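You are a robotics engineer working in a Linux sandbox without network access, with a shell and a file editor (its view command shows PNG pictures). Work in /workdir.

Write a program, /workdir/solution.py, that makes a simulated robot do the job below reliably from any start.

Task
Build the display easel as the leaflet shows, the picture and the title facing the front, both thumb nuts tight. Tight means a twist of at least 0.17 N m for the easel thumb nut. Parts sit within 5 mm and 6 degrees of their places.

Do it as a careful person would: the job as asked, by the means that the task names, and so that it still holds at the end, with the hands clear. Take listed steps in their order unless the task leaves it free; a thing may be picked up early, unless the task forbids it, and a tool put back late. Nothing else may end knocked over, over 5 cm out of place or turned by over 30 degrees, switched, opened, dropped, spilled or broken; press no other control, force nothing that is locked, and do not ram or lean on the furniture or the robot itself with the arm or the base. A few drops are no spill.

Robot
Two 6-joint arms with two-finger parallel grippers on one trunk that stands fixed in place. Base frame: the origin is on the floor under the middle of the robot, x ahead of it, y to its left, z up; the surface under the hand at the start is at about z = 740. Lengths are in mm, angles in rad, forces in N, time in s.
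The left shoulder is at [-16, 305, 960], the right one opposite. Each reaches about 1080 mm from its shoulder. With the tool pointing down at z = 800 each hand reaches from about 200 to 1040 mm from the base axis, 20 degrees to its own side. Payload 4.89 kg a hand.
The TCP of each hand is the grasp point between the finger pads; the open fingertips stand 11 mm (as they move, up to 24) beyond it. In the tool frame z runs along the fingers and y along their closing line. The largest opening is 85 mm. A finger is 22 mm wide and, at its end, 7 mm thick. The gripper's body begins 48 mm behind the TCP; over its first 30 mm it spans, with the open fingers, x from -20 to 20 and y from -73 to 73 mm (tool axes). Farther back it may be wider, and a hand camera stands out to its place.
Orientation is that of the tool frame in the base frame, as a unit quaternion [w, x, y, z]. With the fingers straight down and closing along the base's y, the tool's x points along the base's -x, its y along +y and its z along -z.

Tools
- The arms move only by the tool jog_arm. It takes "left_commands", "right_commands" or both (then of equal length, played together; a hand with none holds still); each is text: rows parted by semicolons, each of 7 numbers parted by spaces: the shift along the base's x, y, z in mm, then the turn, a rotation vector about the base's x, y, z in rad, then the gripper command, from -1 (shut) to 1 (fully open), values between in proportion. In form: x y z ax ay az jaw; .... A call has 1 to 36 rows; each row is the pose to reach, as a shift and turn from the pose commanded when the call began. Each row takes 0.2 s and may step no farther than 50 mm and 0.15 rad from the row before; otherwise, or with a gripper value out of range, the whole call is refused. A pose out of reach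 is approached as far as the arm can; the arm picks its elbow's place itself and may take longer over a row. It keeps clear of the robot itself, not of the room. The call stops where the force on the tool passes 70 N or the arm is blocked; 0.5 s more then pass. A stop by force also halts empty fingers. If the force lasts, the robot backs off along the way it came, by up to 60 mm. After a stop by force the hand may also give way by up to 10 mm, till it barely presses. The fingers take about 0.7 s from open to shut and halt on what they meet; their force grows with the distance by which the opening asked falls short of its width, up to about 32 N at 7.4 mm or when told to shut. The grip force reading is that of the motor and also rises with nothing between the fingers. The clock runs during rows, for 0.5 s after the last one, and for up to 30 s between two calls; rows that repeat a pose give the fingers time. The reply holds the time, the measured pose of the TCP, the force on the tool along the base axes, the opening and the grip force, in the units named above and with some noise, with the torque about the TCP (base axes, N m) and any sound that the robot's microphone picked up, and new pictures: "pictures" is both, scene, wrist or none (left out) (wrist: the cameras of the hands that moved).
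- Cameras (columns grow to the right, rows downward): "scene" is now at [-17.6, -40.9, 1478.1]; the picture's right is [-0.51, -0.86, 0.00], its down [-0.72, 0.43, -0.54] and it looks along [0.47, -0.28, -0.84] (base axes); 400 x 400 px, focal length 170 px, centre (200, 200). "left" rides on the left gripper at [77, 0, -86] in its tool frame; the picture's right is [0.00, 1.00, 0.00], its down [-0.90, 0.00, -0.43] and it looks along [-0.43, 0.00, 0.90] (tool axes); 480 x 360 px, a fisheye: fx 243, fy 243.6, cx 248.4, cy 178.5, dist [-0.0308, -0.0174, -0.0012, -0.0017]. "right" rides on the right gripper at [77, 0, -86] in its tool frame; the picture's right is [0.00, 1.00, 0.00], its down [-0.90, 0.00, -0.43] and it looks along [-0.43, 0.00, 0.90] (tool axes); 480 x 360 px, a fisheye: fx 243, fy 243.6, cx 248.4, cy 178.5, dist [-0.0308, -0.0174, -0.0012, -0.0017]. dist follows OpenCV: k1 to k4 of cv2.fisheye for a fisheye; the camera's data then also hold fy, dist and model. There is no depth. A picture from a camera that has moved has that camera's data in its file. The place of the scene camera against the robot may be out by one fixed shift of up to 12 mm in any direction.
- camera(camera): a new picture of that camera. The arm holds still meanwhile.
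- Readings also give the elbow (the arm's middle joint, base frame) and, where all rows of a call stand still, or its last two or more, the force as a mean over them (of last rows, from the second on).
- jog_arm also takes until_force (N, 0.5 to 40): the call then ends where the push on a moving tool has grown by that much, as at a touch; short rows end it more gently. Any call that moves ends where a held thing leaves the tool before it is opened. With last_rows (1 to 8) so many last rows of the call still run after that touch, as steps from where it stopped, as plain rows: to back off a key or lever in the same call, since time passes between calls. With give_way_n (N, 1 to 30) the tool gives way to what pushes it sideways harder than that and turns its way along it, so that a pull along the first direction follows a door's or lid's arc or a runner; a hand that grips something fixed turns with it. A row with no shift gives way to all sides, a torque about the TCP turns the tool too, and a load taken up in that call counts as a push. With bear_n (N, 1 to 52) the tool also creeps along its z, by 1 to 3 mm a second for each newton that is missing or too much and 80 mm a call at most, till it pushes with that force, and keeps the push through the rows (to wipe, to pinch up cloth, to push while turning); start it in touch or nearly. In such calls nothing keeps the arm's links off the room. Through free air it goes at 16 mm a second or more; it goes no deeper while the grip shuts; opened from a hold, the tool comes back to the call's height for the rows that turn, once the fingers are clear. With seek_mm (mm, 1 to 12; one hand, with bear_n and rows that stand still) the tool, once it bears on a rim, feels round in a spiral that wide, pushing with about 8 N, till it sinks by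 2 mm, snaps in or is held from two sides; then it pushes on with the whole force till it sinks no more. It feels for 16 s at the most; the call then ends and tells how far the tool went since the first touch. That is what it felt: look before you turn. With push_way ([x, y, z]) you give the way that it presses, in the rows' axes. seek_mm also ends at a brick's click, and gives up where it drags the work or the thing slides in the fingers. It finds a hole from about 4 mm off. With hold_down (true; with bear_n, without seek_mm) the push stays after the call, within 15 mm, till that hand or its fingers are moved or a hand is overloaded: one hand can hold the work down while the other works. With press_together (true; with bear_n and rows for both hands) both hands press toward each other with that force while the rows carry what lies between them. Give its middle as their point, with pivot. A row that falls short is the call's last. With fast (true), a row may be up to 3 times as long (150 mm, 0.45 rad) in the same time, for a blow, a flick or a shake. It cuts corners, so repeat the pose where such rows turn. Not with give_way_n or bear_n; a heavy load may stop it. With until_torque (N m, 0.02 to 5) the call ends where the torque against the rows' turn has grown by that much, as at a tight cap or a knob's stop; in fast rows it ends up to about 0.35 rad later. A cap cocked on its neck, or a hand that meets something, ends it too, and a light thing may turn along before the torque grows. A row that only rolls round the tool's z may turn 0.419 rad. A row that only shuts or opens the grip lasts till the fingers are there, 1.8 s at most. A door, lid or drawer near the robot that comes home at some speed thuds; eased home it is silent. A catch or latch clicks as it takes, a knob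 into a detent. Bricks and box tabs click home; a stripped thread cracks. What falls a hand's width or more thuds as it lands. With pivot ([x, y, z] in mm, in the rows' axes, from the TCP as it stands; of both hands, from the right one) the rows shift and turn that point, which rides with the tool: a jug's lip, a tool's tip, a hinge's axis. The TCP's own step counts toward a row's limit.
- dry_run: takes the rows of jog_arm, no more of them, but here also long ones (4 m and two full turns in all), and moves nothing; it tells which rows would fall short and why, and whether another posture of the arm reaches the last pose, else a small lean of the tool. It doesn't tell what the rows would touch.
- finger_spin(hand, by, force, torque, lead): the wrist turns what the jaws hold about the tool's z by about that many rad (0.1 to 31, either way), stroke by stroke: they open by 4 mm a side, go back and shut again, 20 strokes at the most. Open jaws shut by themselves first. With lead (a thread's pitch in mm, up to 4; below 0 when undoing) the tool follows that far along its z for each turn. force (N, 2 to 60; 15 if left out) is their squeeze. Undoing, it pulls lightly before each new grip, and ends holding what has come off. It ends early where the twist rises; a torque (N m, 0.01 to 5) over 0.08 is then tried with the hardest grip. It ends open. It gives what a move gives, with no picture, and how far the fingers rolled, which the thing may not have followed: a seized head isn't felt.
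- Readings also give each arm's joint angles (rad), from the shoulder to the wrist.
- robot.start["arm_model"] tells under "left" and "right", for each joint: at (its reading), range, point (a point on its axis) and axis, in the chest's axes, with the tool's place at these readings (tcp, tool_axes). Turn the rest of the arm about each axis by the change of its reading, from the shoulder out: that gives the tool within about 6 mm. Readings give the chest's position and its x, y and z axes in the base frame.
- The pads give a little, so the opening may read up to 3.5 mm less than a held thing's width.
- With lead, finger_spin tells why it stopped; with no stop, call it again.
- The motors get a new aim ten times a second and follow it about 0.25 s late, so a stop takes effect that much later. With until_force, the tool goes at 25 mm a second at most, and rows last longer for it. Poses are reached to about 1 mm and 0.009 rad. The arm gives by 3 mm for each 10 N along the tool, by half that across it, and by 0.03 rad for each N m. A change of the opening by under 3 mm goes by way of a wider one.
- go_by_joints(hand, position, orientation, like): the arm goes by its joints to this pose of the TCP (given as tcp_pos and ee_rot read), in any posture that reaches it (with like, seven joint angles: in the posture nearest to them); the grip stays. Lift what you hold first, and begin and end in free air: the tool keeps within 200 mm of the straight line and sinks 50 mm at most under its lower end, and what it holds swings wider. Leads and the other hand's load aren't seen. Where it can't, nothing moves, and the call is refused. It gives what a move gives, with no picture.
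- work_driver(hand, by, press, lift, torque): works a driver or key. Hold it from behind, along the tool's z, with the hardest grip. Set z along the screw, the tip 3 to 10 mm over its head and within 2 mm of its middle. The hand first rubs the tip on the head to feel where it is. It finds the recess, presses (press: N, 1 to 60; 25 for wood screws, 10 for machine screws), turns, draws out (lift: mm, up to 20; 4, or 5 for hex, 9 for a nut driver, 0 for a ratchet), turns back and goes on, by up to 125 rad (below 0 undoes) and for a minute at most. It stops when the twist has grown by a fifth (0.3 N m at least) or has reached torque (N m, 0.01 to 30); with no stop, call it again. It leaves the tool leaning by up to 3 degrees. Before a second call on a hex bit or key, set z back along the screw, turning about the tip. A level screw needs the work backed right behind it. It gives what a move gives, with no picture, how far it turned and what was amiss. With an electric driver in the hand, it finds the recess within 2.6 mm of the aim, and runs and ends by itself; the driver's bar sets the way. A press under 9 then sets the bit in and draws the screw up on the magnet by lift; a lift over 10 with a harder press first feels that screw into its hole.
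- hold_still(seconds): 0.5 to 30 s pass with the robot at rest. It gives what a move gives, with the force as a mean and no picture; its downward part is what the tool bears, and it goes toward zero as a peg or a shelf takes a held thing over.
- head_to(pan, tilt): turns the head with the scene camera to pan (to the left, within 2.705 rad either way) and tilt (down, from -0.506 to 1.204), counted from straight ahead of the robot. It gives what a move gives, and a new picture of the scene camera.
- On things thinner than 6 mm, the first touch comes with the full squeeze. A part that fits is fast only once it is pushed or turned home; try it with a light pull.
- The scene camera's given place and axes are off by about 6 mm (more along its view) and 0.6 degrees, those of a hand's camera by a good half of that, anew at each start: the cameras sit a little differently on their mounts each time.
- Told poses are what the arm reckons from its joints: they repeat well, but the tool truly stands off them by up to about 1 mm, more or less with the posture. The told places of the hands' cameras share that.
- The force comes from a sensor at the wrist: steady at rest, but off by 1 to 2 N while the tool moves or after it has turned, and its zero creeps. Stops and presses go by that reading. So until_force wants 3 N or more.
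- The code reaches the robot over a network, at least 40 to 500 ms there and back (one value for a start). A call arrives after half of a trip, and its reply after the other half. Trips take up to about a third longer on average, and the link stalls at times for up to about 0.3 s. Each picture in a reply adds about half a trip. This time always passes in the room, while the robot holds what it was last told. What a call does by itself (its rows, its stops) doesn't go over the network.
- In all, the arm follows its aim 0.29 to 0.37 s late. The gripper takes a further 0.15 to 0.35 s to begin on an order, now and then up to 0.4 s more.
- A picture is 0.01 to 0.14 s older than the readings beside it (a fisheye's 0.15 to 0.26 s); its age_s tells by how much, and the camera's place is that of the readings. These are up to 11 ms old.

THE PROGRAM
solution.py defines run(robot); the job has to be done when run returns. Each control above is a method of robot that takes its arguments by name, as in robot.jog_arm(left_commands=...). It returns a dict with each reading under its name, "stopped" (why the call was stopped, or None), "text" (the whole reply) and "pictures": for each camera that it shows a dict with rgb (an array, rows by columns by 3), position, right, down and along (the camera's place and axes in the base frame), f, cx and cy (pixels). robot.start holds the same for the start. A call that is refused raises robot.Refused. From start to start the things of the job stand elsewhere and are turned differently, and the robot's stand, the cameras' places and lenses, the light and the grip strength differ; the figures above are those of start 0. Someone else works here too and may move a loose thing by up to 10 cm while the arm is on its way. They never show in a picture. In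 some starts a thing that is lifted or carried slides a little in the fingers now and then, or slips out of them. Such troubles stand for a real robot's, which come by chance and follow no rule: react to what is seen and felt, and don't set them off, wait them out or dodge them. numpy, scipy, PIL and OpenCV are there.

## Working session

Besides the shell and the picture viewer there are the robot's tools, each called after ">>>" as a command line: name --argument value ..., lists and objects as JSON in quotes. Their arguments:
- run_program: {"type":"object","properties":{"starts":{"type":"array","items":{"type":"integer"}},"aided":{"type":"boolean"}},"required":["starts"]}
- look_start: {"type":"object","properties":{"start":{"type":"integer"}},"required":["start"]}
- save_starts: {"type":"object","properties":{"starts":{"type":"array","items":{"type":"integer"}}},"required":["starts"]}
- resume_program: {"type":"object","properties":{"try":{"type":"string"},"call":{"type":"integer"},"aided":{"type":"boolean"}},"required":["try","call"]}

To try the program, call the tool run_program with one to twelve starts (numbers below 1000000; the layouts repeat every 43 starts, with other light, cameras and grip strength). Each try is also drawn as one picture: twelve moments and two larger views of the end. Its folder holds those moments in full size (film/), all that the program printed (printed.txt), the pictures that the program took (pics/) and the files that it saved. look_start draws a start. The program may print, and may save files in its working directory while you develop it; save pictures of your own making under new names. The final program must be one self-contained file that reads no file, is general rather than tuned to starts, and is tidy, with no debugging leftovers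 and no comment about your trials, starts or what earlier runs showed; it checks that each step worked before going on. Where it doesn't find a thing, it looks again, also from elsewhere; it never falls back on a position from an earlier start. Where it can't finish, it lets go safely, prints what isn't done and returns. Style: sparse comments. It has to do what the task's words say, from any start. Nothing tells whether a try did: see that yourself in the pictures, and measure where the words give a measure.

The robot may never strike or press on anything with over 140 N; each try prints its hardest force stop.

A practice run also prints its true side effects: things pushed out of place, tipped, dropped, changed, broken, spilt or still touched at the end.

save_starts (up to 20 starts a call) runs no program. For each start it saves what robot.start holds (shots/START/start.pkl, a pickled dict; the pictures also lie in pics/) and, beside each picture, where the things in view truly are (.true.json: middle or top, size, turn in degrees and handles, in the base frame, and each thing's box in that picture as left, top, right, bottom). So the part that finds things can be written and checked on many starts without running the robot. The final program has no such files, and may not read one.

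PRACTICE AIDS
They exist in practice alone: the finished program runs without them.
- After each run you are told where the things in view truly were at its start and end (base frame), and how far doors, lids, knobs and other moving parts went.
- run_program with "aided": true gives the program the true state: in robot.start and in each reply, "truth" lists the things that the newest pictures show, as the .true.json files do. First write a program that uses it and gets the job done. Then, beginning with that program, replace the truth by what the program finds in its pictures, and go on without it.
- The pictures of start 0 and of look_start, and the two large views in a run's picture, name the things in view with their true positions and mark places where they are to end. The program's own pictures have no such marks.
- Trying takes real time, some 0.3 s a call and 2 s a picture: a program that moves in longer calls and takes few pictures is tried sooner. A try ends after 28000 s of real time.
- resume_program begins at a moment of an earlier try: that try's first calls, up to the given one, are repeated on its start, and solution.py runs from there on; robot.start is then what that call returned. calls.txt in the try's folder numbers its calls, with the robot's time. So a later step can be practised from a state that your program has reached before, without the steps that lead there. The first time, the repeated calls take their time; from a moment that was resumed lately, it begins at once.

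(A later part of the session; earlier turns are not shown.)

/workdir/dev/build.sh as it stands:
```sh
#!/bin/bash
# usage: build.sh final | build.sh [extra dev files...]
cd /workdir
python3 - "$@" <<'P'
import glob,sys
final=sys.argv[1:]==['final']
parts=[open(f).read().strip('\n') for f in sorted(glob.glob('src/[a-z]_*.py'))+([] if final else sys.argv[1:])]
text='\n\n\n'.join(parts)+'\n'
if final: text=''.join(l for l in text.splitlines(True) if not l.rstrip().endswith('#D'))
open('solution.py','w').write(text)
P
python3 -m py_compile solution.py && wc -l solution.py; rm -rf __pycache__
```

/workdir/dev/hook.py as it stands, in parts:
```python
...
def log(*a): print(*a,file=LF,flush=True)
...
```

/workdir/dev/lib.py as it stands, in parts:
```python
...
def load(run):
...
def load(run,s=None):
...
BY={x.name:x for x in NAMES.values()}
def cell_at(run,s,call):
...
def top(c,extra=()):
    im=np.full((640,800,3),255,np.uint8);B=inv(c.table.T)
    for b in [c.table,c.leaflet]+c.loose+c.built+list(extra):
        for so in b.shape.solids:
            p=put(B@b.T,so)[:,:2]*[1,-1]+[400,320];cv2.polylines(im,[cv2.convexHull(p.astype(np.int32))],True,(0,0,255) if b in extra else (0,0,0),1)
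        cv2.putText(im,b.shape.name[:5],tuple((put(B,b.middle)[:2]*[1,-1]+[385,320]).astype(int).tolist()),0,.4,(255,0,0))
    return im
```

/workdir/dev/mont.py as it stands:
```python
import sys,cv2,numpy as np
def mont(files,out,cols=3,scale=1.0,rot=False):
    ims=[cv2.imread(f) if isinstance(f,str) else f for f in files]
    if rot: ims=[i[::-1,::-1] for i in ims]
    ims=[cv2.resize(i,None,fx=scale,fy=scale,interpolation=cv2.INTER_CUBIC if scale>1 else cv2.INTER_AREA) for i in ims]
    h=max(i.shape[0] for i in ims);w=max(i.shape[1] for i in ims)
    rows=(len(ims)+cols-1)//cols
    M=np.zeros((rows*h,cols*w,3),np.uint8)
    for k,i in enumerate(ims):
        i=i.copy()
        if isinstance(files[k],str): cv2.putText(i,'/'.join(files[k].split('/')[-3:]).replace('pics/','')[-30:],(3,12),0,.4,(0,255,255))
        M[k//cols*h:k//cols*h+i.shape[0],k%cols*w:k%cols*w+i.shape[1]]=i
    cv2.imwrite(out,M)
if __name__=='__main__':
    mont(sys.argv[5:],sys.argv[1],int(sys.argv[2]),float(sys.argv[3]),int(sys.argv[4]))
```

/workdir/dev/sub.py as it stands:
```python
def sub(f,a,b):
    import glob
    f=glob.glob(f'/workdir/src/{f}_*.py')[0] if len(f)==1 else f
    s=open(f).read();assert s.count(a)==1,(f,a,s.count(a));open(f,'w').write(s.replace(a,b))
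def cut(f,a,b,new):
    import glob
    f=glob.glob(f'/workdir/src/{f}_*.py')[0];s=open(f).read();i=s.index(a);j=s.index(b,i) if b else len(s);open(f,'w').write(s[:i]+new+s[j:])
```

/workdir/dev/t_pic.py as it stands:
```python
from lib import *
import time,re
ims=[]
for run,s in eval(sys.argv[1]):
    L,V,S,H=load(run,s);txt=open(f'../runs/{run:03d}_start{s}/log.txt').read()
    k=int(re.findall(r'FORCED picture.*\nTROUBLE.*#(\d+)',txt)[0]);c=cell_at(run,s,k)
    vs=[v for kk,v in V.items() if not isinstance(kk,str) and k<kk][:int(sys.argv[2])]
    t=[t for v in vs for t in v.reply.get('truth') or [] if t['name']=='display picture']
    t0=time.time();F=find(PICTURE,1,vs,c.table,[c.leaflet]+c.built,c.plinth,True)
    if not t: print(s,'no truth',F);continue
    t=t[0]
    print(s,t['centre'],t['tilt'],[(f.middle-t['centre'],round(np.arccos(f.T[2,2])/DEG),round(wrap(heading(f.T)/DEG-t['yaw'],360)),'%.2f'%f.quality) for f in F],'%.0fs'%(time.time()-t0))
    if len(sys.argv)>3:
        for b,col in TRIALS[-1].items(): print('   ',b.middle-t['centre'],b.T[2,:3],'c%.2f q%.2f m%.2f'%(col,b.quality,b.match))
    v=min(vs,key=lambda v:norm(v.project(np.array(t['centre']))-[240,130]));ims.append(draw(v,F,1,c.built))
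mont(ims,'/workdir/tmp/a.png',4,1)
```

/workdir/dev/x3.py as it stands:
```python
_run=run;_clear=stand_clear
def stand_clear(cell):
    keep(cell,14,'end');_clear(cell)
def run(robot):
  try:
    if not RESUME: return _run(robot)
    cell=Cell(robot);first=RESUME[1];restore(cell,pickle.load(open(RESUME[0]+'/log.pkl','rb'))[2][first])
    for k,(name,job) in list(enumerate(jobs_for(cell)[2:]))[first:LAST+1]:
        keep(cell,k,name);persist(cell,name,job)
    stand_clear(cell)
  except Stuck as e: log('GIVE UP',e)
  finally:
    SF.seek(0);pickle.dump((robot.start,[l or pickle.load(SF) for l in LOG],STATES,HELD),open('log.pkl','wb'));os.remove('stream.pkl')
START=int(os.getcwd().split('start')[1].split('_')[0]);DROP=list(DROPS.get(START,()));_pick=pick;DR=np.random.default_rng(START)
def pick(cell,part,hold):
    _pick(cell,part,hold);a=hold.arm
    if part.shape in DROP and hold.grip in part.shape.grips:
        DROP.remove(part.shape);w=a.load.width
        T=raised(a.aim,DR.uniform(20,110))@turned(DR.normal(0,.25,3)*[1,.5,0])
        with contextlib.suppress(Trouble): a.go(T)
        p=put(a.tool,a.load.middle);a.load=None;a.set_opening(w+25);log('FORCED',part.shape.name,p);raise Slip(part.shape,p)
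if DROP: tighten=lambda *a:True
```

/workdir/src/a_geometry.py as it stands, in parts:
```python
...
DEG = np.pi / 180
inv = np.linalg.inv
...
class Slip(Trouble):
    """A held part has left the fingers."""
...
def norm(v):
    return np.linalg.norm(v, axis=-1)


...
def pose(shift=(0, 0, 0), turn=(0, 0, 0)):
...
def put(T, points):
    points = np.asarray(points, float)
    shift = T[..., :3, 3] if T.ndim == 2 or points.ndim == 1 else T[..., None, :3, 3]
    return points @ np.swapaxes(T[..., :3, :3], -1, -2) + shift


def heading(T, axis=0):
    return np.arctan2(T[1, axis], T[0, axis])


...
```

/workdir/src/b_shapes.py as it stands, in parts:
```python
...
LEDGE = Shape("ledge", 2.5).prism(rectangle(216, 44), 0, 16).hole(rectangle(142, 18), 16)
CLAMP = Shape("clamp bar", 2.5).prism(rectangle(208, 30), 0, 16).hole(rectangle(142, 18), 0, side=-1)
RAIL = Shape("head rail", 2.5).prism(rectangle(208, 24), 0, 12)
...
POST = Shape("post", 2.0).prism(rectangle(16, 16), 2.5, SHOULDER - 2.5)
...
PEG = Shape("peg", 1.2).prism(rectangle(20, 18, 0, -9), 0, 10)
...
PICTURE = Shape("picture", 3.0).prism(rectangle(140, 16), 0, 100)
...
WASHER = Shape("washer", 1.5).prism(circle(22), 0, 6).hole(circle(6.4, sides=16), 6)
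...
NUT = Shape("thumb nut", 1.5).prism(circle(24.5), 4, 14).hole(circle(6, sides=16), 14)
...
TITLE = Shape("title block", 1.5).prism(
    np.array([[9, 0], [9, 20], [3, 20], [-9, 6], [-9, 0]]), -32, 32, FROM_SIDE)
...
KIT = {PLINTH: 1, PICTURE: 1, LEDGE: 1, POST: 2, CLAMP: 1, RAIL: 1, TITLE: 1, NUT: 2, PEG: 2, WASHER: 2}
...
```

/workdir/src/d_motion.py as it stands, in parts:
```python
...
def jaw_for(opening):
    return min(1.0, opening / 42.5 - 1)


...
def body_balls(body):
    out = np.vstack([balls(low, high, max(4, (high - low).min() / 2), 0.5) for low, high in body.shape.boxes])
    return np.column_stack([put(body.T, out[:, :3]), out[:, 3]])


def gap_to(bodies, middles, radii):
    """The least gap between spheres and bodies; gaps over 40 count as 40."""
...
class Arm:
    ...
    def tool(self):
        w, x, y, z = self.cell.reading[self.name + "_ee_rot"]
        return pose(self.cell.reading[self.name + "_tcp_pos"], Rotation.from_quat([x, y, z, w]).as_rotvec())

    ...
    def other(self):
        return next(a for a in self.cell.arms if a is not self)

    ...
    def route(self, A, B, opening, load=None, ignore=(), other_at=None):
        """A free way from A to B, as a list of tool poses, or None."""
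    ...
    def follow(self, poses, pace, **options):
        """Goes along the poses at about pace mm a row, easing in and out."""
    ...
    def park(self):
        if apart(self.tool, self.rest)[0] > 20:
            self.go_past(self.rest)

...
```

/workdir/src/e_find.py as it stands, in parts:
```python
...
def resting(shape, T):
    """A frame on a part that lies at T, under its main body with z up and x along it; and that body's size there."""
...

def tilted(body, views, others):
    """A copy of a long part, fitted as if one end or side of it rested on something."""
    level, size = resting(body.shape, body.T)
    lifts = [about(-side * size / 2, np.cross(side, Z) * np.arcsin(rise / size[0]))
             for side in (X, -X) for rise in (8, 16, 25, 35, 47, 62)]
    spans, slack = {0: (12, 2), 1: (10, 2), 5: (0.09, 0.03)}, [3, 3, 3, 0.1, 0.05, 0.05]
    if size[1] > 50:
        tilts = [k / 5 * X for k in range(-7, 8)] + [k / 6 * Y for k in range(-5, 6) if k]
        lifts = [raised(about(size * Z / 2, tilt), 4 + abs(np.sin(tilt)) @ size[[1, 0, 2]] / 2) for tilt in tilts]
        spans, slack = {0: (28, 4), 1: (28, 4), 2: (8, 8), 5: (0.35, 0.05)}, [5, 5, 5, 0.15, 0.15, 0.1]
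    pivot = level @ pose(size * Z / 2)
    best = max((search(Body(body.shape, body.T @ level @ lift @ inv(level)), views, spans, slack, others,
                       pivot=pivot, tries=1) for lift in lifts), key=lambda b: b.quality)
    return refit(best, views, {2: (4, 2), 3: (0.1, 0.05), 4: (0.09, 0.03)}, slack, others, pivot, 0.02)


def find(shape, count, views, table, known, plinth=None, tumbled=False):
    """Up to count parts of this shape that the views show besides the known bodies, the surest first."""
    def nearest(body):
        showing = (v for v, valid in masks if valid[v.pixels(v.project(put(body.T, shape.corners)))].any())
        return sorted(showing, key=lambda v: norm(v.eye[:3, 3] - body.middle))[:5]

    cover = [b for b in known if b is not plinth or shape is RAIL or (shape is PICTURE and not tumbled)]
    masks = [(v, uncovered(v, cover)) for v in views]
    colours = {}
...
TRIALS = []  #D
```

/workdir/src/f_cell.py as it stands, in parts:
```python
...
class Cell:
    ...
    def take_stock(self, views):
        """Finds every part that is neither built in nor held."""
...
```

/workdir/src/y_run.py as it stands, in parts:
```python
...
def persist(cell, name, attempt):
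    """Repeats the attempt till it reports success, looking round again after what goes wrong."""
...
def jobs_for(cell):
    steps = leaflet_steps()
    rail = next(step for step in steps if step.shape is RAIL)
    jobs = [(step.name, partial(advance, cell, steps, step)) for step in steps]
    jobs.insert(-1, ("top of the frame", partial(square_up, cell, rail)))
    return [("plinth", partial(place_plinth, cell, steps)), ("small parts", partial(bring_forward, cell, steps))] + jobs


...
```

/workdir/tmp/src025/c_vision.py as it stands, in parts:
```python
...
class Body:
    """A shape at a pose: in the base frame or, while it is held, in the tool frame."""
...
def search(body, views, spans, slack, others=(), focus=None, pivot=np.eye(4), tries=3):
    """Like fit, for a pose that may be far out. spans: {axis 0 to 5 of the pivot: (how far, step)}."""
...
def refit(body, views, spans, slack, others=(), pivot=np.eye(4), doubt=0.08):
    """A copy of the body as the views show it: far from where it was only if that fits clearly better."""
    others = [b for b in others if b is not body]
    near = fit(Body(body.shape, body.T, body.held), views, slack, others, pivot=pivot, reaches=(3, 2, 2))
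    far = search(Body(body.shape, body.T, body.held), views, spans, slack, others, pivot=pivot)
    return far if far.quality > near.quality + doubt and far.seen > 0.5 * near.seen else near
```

View /workdir/tmp/a.png

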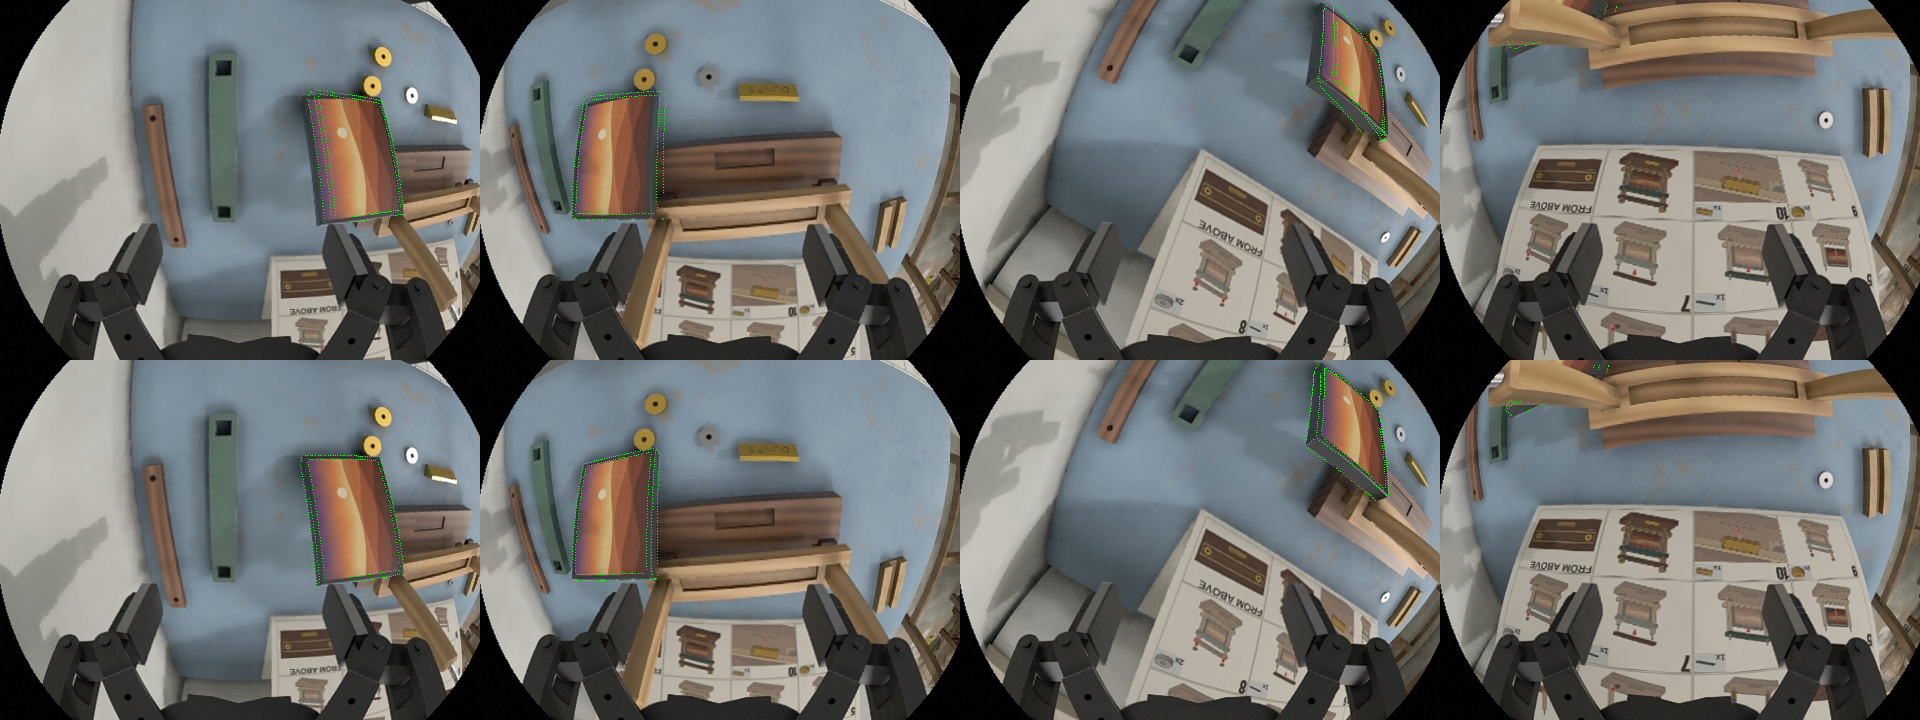

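```bash
cd /workdir/dev; cat > a_.py <<'E'
from sub import *
sub('e','''    return refit(best, views, {2: (4, 2), 3: (0.1, 0.05), 4: (0.09, 0.03)}, slack, others, pivot, 0.02)''','''    spans = {0: (4, 4), 1: (6, 3), 2: (6, 3), 3: (0.15, 0.05), 4: (0.08, 0.04), 5: (0.12, 0.04)}
    return refit(best, views, spans, slack, others, pivot, 0.02)''')
E
python3 a_.py; cat > t_plan.py <<'E'
"""python3 t_plan.py RUN START CALL NVIEWS SHAPE : stock from the views after CALL, then the kinematic job"""
from fake2 import *
import fake2,lib
run,s,k,n=map(int,sys.argv[1:5]);shape=BY[sys.argv[5]]
L,V,S,H=load(run,s);c=cell_at(run,s,k);c.reading=dict(c.reading);c.fallen={shape};W['drop']=[]
ns={};exec(open('../src/f_cell.py').read(),vars(lib),ns)
ns['Cell'].take_stock(c,[v for kk,v in V.items() if not isinstance(kk,str) and k<kk][:n])
print([(b.middle,b.T[2,:3],b.quality) for b in c.loose if b.shape is shape]);cv2.imwrite('../tmp/a.png',top(c))
for a in c.arms: a.jaw=1
job=next(j for j in jobs_for(c) if j[0].endswith(shape.name));t=time.time()
_lg=lib.log
def lg(*a):
    _lg(*a)
    if a[0] in('rearrange','turn_over','stand_up','TROUBLE'): print(*a,'%.0fs'%(time.time()-t),flush=True)
    if c.troubles>2: sys.exit()
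lib.log=lg
persist(c,*job);print('OK')
E
python3 t_plan.py 27 17 119 7 picture; python3 t_plan.py 27 0 168 7 picture;  python3 t_plan.py 27 7 109 9 ledge
```

```text
[]
picture: the picture is not to be seen
TROUBLE the picture is not to be seen #0 1s
picture: the picture is not to be seen
TROUBLE the picture is not to be seen #0 3s
picture: the picture is not to be seen
TROUBLE the picture is not to be seen #0 4s
picture: the picture is not to be seen
TROUBLE the picture is not to be seen #0 6s
[(array([ 232.08, -348.9 ,  748.54]), array([ 0.,  1., -0.]), np.float64(0.6414467145384831))]
rearrange washer right carry [ 148.87 -126.34   -0.11] [-0.  0. -0.] 35s
rearrange picture right slide [ 76.79 199.32  -0.54] [ -0.  -0. -20.] 42s
stand_up [ 308.87 -149.58  748.  ] [-0.  1. -0.] [-0. -0.  1.] None 42s
OK
[(array([719.16, -25.04, 754.87]), array([0.01, 0.26, 0.97]), np.float64(0.6025431123440647))]
OK
```

```bash
cd /workdir/dev; cat > a_.py <<'E'
from lib import *
import lib
L,V,S,H=load(27,17);k=119;c=cell_at(27,17,k)
vs=[v for kk,v in V.items() if not isinstance(kk,str) and k<kk][:7]
t=[t for v in vs for t in v.reply.get('truth') or [] if t['name']=='display picture'][0];print(t)
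_s=search
def s(b,v,sp,*a,**k):
    m=b.middle,b.T[2,:3];r=_s(b,v,sp,*a,**k)
    if norm(r.middle-t['centre'])<15: print(list(sp),m[0]-t['centre'],m[1],'->',r.middle-t['centre'],r.T[2,:3],'%.0f %.2f %.2f'%(heading(r.T)/DEG,r.quality,r.match),[[i for i,x in enumerate(vs) if x is y][0] for y in v])
    return r
lib.search=s
F=find(PICTURE,1,vs,c.table,[c.leaflet]+c.built,c.plinth,True);print(F)
E
python3 a_.py
```

```text
{'name': 'display picture', 'centre': [516.0, -437.0, 789.0], 'size': [140.0, 16.0, 100.0], 'yaw': -175.0, 'tilt': 90, 'foot_top_z': [740.0, 838.0]}
[0, 1, 2, 5] [ 13.13 -25.42  12.19] [ 0.   -0.17 -0.99] -> [  1.51 -10.98   5.63] [-0.05 -0.18 -0.98] -21 0.20 0.21 [1, 2, 4, 3, 0]
[0, 1, 2, 5] [ 13.13 -25.42   9.52] [ 0.   -0.36 -0.93] -> [ 0.37 -2.89 -9.45] [ 0.06 -0.36 -0.93] -21 0.21 0.23 [1, 2, 4, 3, 0]
[0, 1, 2, 5] [ 13.13 -25.42   4.99] [ 0.   -0.54 -0.84] -> [ 3.33 -5.42 -2.76] [ 0.   -0.54 -0.84] -21 0.29 0.32 [1, 2, 4, 3, 0]
[0, 1, 2, 5] [ 13.13 -25.42  -1.21] [ 0.   -0.7  -0.72] -> [ 3.24 -7.06 -4.73] [-0.02 -0.68 -0.73] -20 0.18 0.20 [1, 2, 4, 3, 0]
[0, 1, 2, 5] [ 13.13 -25.42 -17.61] [ 0.   -0.92  0.39] -> [ 1.73  2.36 -7.8 ] [ 0.12 -0.92  0.38] -6 0.24 0.26 [1, 2, 4, 3, 0]
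[0, 1, 2, 5] [ 13.13 -25.42  14.73] [ 0.74 -0.67 -0.  ] -> [-1.12  5.57  0.23] [ 0.69 -0.68 -0.24] 7 0.32 0.34 [1, 2, 4, 3, 0]
[0, 1, 2, 5] [ 13.13 -25.42   6.2 ] [ 0.62 -0.79 -0.  ] -> [-0.53  5.91 -1.99] [ 0.59 -0.79 -0.19] 4 0.45 0.48 [1, 2, 4, 3, 0]
[0, 1, 2, 5] [ 13.13 -25.42  -3.52] [ 0.48 -0.88 -0.  ] -> [ 0.85  1.71 -6.39] [ 0.49 -0.87 -0.11] -2 0.36 0.40 [1, 2, 4, 3, 0]
[0, 1, 2, 5] [ 13.13 -25.42 -14.18] [ 0.33 -0.94 -0.  ] -> [  3.75  -0.5  -11.33] [ 0.34 -0.94 -0.08] -5 0.26 0.28 [1, 2, 4, 3, 0]
[0, 1, 2, 3, 4, 5] [-0.53  5.91 -1.99] [ 0.59 -0.79 -0.19] -> [ 0.49  1.98 -2.15] [ 0.61 -0.79 -0.07] 6 0.53 0.61 [1, 2, 4, 3, 0]
[]
```

```bash
cd /workdir/dev; cat > a_.py <<'E'
from sub import *
cut('e','def tilted(','def find(','''def tilted(body, views, others):
    """A copy of a long part, fitted as if one end or side of it rested on something."""
    level, size = resting(body.shape, body.T)
    pivot, slack = level @ pose(size * Z / 2), [4, 4, 4, 0.15, 15 / size[0], 12 / size[0]]
    if size[1] > 50:
        pitches, rolls = np.arange(1, 6) / 6, np.arange(1, 8) / 5
        spans = {0: (28, 4), 1: (28, 4), 2: (8, 8), 5: (0.35, 0.05)}
    else:
        pitches, rolls = np.array([8, 16, 25, 35, 47, 62]) / size[0], (0.3, 0.6)
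        spans = {0: (12, 2), 1: (10, 2), 5: (0.09, 0.03)}
    tilts = np.vstack([np.outer(pitches, Y), np.outer(rolls, X)])
    starts = [pose((abs(np.sin(tilt)) @ size[[1, 0, 2]] / 2 or 14) * Z, tilt) for tilt in (*tilts, *-tilts, 0 * X)]
    best = max((search(Body(body.shape, body.T @ pivot @ start @ inv(pivot)), views, spans, slack, others,
                       pivot=pivot, tries=1) for start in starts), key=lambda b: b.quality)
    swing, before = 5 / size[0], 0.3
    spans = {0: (4, 4), 1: (6, 3), 2: (6, 3), 3: (15 / size[1], 5 / size[1]), 4: (2 * swing, swing), 5: (3 * swing, swing)}
    while before + 0.02 < best.quality < 0.8:
        before, best = best.quality, refit(best, views, spans, slack, others, pivot, 0.02)
    return best


''')
E
python3 a_.py; python3 t_plan.py 27 17 119 7 picture;  python3 t_plan.py 27 7 109 9 ledge; python3 t_pic.py '[(27,s) for s in (0,2,11,27,24)]+[(26,s) for s in (100,101,104,106)]' 7; grep -l fallen ../runs/02[0-5]*/log.txt | while read f; do grep -H -E '^fallen (post|ledge|clamp|head)' $f | awk -F'[][]' '{split($2,a," "); if(a[3]>752 && a[3]<800) print}' | head -2; done | cut -c9-140
```

```text
[]
picture: the picture is not to be seen
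TROUBLE the picture is not to be seen #0 1s
picture: the picture is not to be seen
TROUBLE the picture is not to be seen #0 2s
picture: the picture is not to be seen
TROUBLE the picture is not to be seen #0 3s
picture: the picture is not to be seen
TROUBLE the picture is not to be seen #0 6s
[(array([718.8 , -24.92, 756.83]), array([-0.  ,  0.42,  0.91]), np.float64(0.8948461389062686))]
rearrange ledge left carry [ -1.73 -32.5   -8.83] [-18.58 -16.52  19.74] 1s
OK
0 [233.0, -349.0, 748.0] 90 [(array([-0.92,  0.1 ,  0.54]), 90, 180, '0.64')] 26s
2 [570.0, -57.0, 758.0] 84 [(array([-0.32, -0.42, -0.23]), 84, 0, '0.70')] 14s
11 [440.0, -103.0, 758.0] 102 [(array([-0.42, -1.14, -0.54]), 102, 0, '0.77')] 18s
27 [549.0, 99.0, 763.0] 98 [(array([ 0.48, -0.84, -0.17]), 97, 0, '0.64')] 18s
24 [475.0, -226.0, 790.0] 0 [(array([ 0.58, -1.16, -0.26]), 0, 0, '0.59')] 11s
100 [694.0, -130.0, 761.0] 78 [(array([-0.1 , -0.38, -0.86]), 78, 0, '0.69')] 22s
101 [616.0, 126.0, 772.0] 82 [(array([ 0.09,  0.22, -0.63]), 82, 0, '0.66')] 22s
104 [509.0, 130.0, 764.0] 90 [(array([ 0.6 , -0.91, -1.82]), 92, 0, '0.64')] 32s
106 [535.0, -181.0, 772.0] 81 [(array([-1.07, -0.09,  0.59]), 81, 0, '0.72')] 31s
```

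```bash
cd /workdir/dev; cat > a_.py <<'E'
from lib import *
L,V,S,H=load(27,17);k=119;c=cell_at(27,17,k)
vs=[v for kk,v in V.items() if not isinstance(kk,str) and k<kk][:7]
t=[t for v in vs for t in v.reply.get('truth') or [] if t['name']=='display picture'][0]
F=find(PICTURE,1,vs,c.table,[c.leaflet]+c.built,c.plinth,True)
for b in [b for b in TRIALS[-1] if norm(b.middle-t['centre'])<70]:
    s=body_balls(b);print(b.middle-t['centre'],b.T[2,:3],b.quality,b.match,TRIALS[-1][b],[(o.shape.name,round(gap_to([o],s[:,:3],s[:,3]),1)) for o in c.built])
print(s[:,3].max(),len(s))
E
python3 a_.py
```

```text
[ 13.13 -25.42 -41.08] [ 0. -1. -0.] 0.20828478041707055 0.2559205805146482 0.4096741 [('plinth', np.float64(-3.4)), ('post', np.float64(37.3)), ('post', 40.0), ('peg', 40.0), ('peg', 40.0), ('ledge', 40.0)]
[ 0.02 -0.35 -1.23] [-0.61 -0.79 -0.01] 0.6188406985486676 0.7911865927127899 0.3496741 [('plinth', np.float64(11.1)), ('post', np.float64(7.4)), ('post', 40.0), ('peg', np.float64(8.4)), ('peg', 40.0), ('ledge', np.float64(-0.6))]
8.5 70
```

```bash
cd /workdir/dev; python3 - <<'E'
from sub import *
sub('t_plan.py','from fake2 import *','import lib;_refit=lib.refit\nfrom fake2 import *')
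sub('t_plan.py',"ns={};","_stub=lib.refit;lib.refit=_refit;ns={};")
sub('t_plan.py',"for a in c.arms: a.jaw=1","lib.refit=_stub\nfor a in c.arms: a.jaw=1")
E
python3 t_plan.py 27 17 119 7 picture
```

```text
[(array([ 516.02, -437.35,  787.77]), array([-0.61, -0.79, -0.01]), np.float64(0.6188406985486676))]
rearrange thumb nut right slide [-99.68 -50.64  -0.01] [0. 0. 0.] 29s
rearrange title block right slide [ -99.36 -100.63   -0.03] [ -0.  -0. -20.] 61s
rearrange thumb nut right carry [ -49.36 -100.32   -0.14] [ 0. -0.  0.] 93s
rearrange washer right carry [ -98.73 -200.63   -0.02] [-0. -0.  0.] 126s
rearrange picture right slide [-121.75  249.74  -39.77] [-4.09 37.28 -0.19] 133s
stand_up [ 394.27 -187.61  748.  ] [-0. -1.  0.] [ 0.  0. -1.] None 133s
turn_over picture right [ 0.  0. -1.] [-1. -0. -0.] [ 0.  0. 20.] 135s
turn_over picture right [-1.  0.  0.] [-0. -0.  1.] [ -0.  -0. -20.] 136s
OK
```

```bash
cd /workdir; cat > dev/x5.py <<'E'
def pick(cell,part,hold):
    _pick(cell,part,hold);a=hold.arm
    if part.shape in DROP and hold.grip in part.shape.grips and NOW[0] and NOW[0].shape is part.shape and (KIT[part.shape]==1 or NOW[0].name[0]=='l' or DR.random()<.5):
        DROP.remove(part.shape);w=a.load.width;s=NOW[0]
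        way=a.route(a.tool,cell.plinth.T@s.seat@pose(-(s.travel+28)*s.way)@inv(a.load.T),a.opening,a.load)
        k=max(2,int(len(way)*DR.uniform(0.1,.9)));a.other.park();a.follow(way[1:k],32)
        a.load=None;a.jaw=jaw_for(w+25);a.follow(way[k:k+4],32)
        p=a.tool[:3,3];log('FORCED',part.shape.name,p,put(inv(cell.plinth.T),p));raise Slip(part.shape,p)
NOW=[None];_adv=advance
def advance(cell,steps,step):
    NOW[0]=step;return _adv(cell,steps,step)
E
cat > tmp/cfg.py <<'E'
import os
RESUME=None;LAST=13;CAP=2200
_G=[(POST,LEDGE,RAIL,NUT),(PEG,CLAMP,WASHER,TITLE),(POST,PICTURE,CLAMP,TITLE),(LEDGE,CLAMP,RAIL,NUT)]
DROPS={s:_G[s%4] for s in range(300)}
E
dev/build.sh dev/hook.py tmp/cfg.py dev/x3.py dev/x5.py; rm -f runs/00*/log.pkl runs/01[0-7]*/log.pkl
```

```text
2361 solution.py
```

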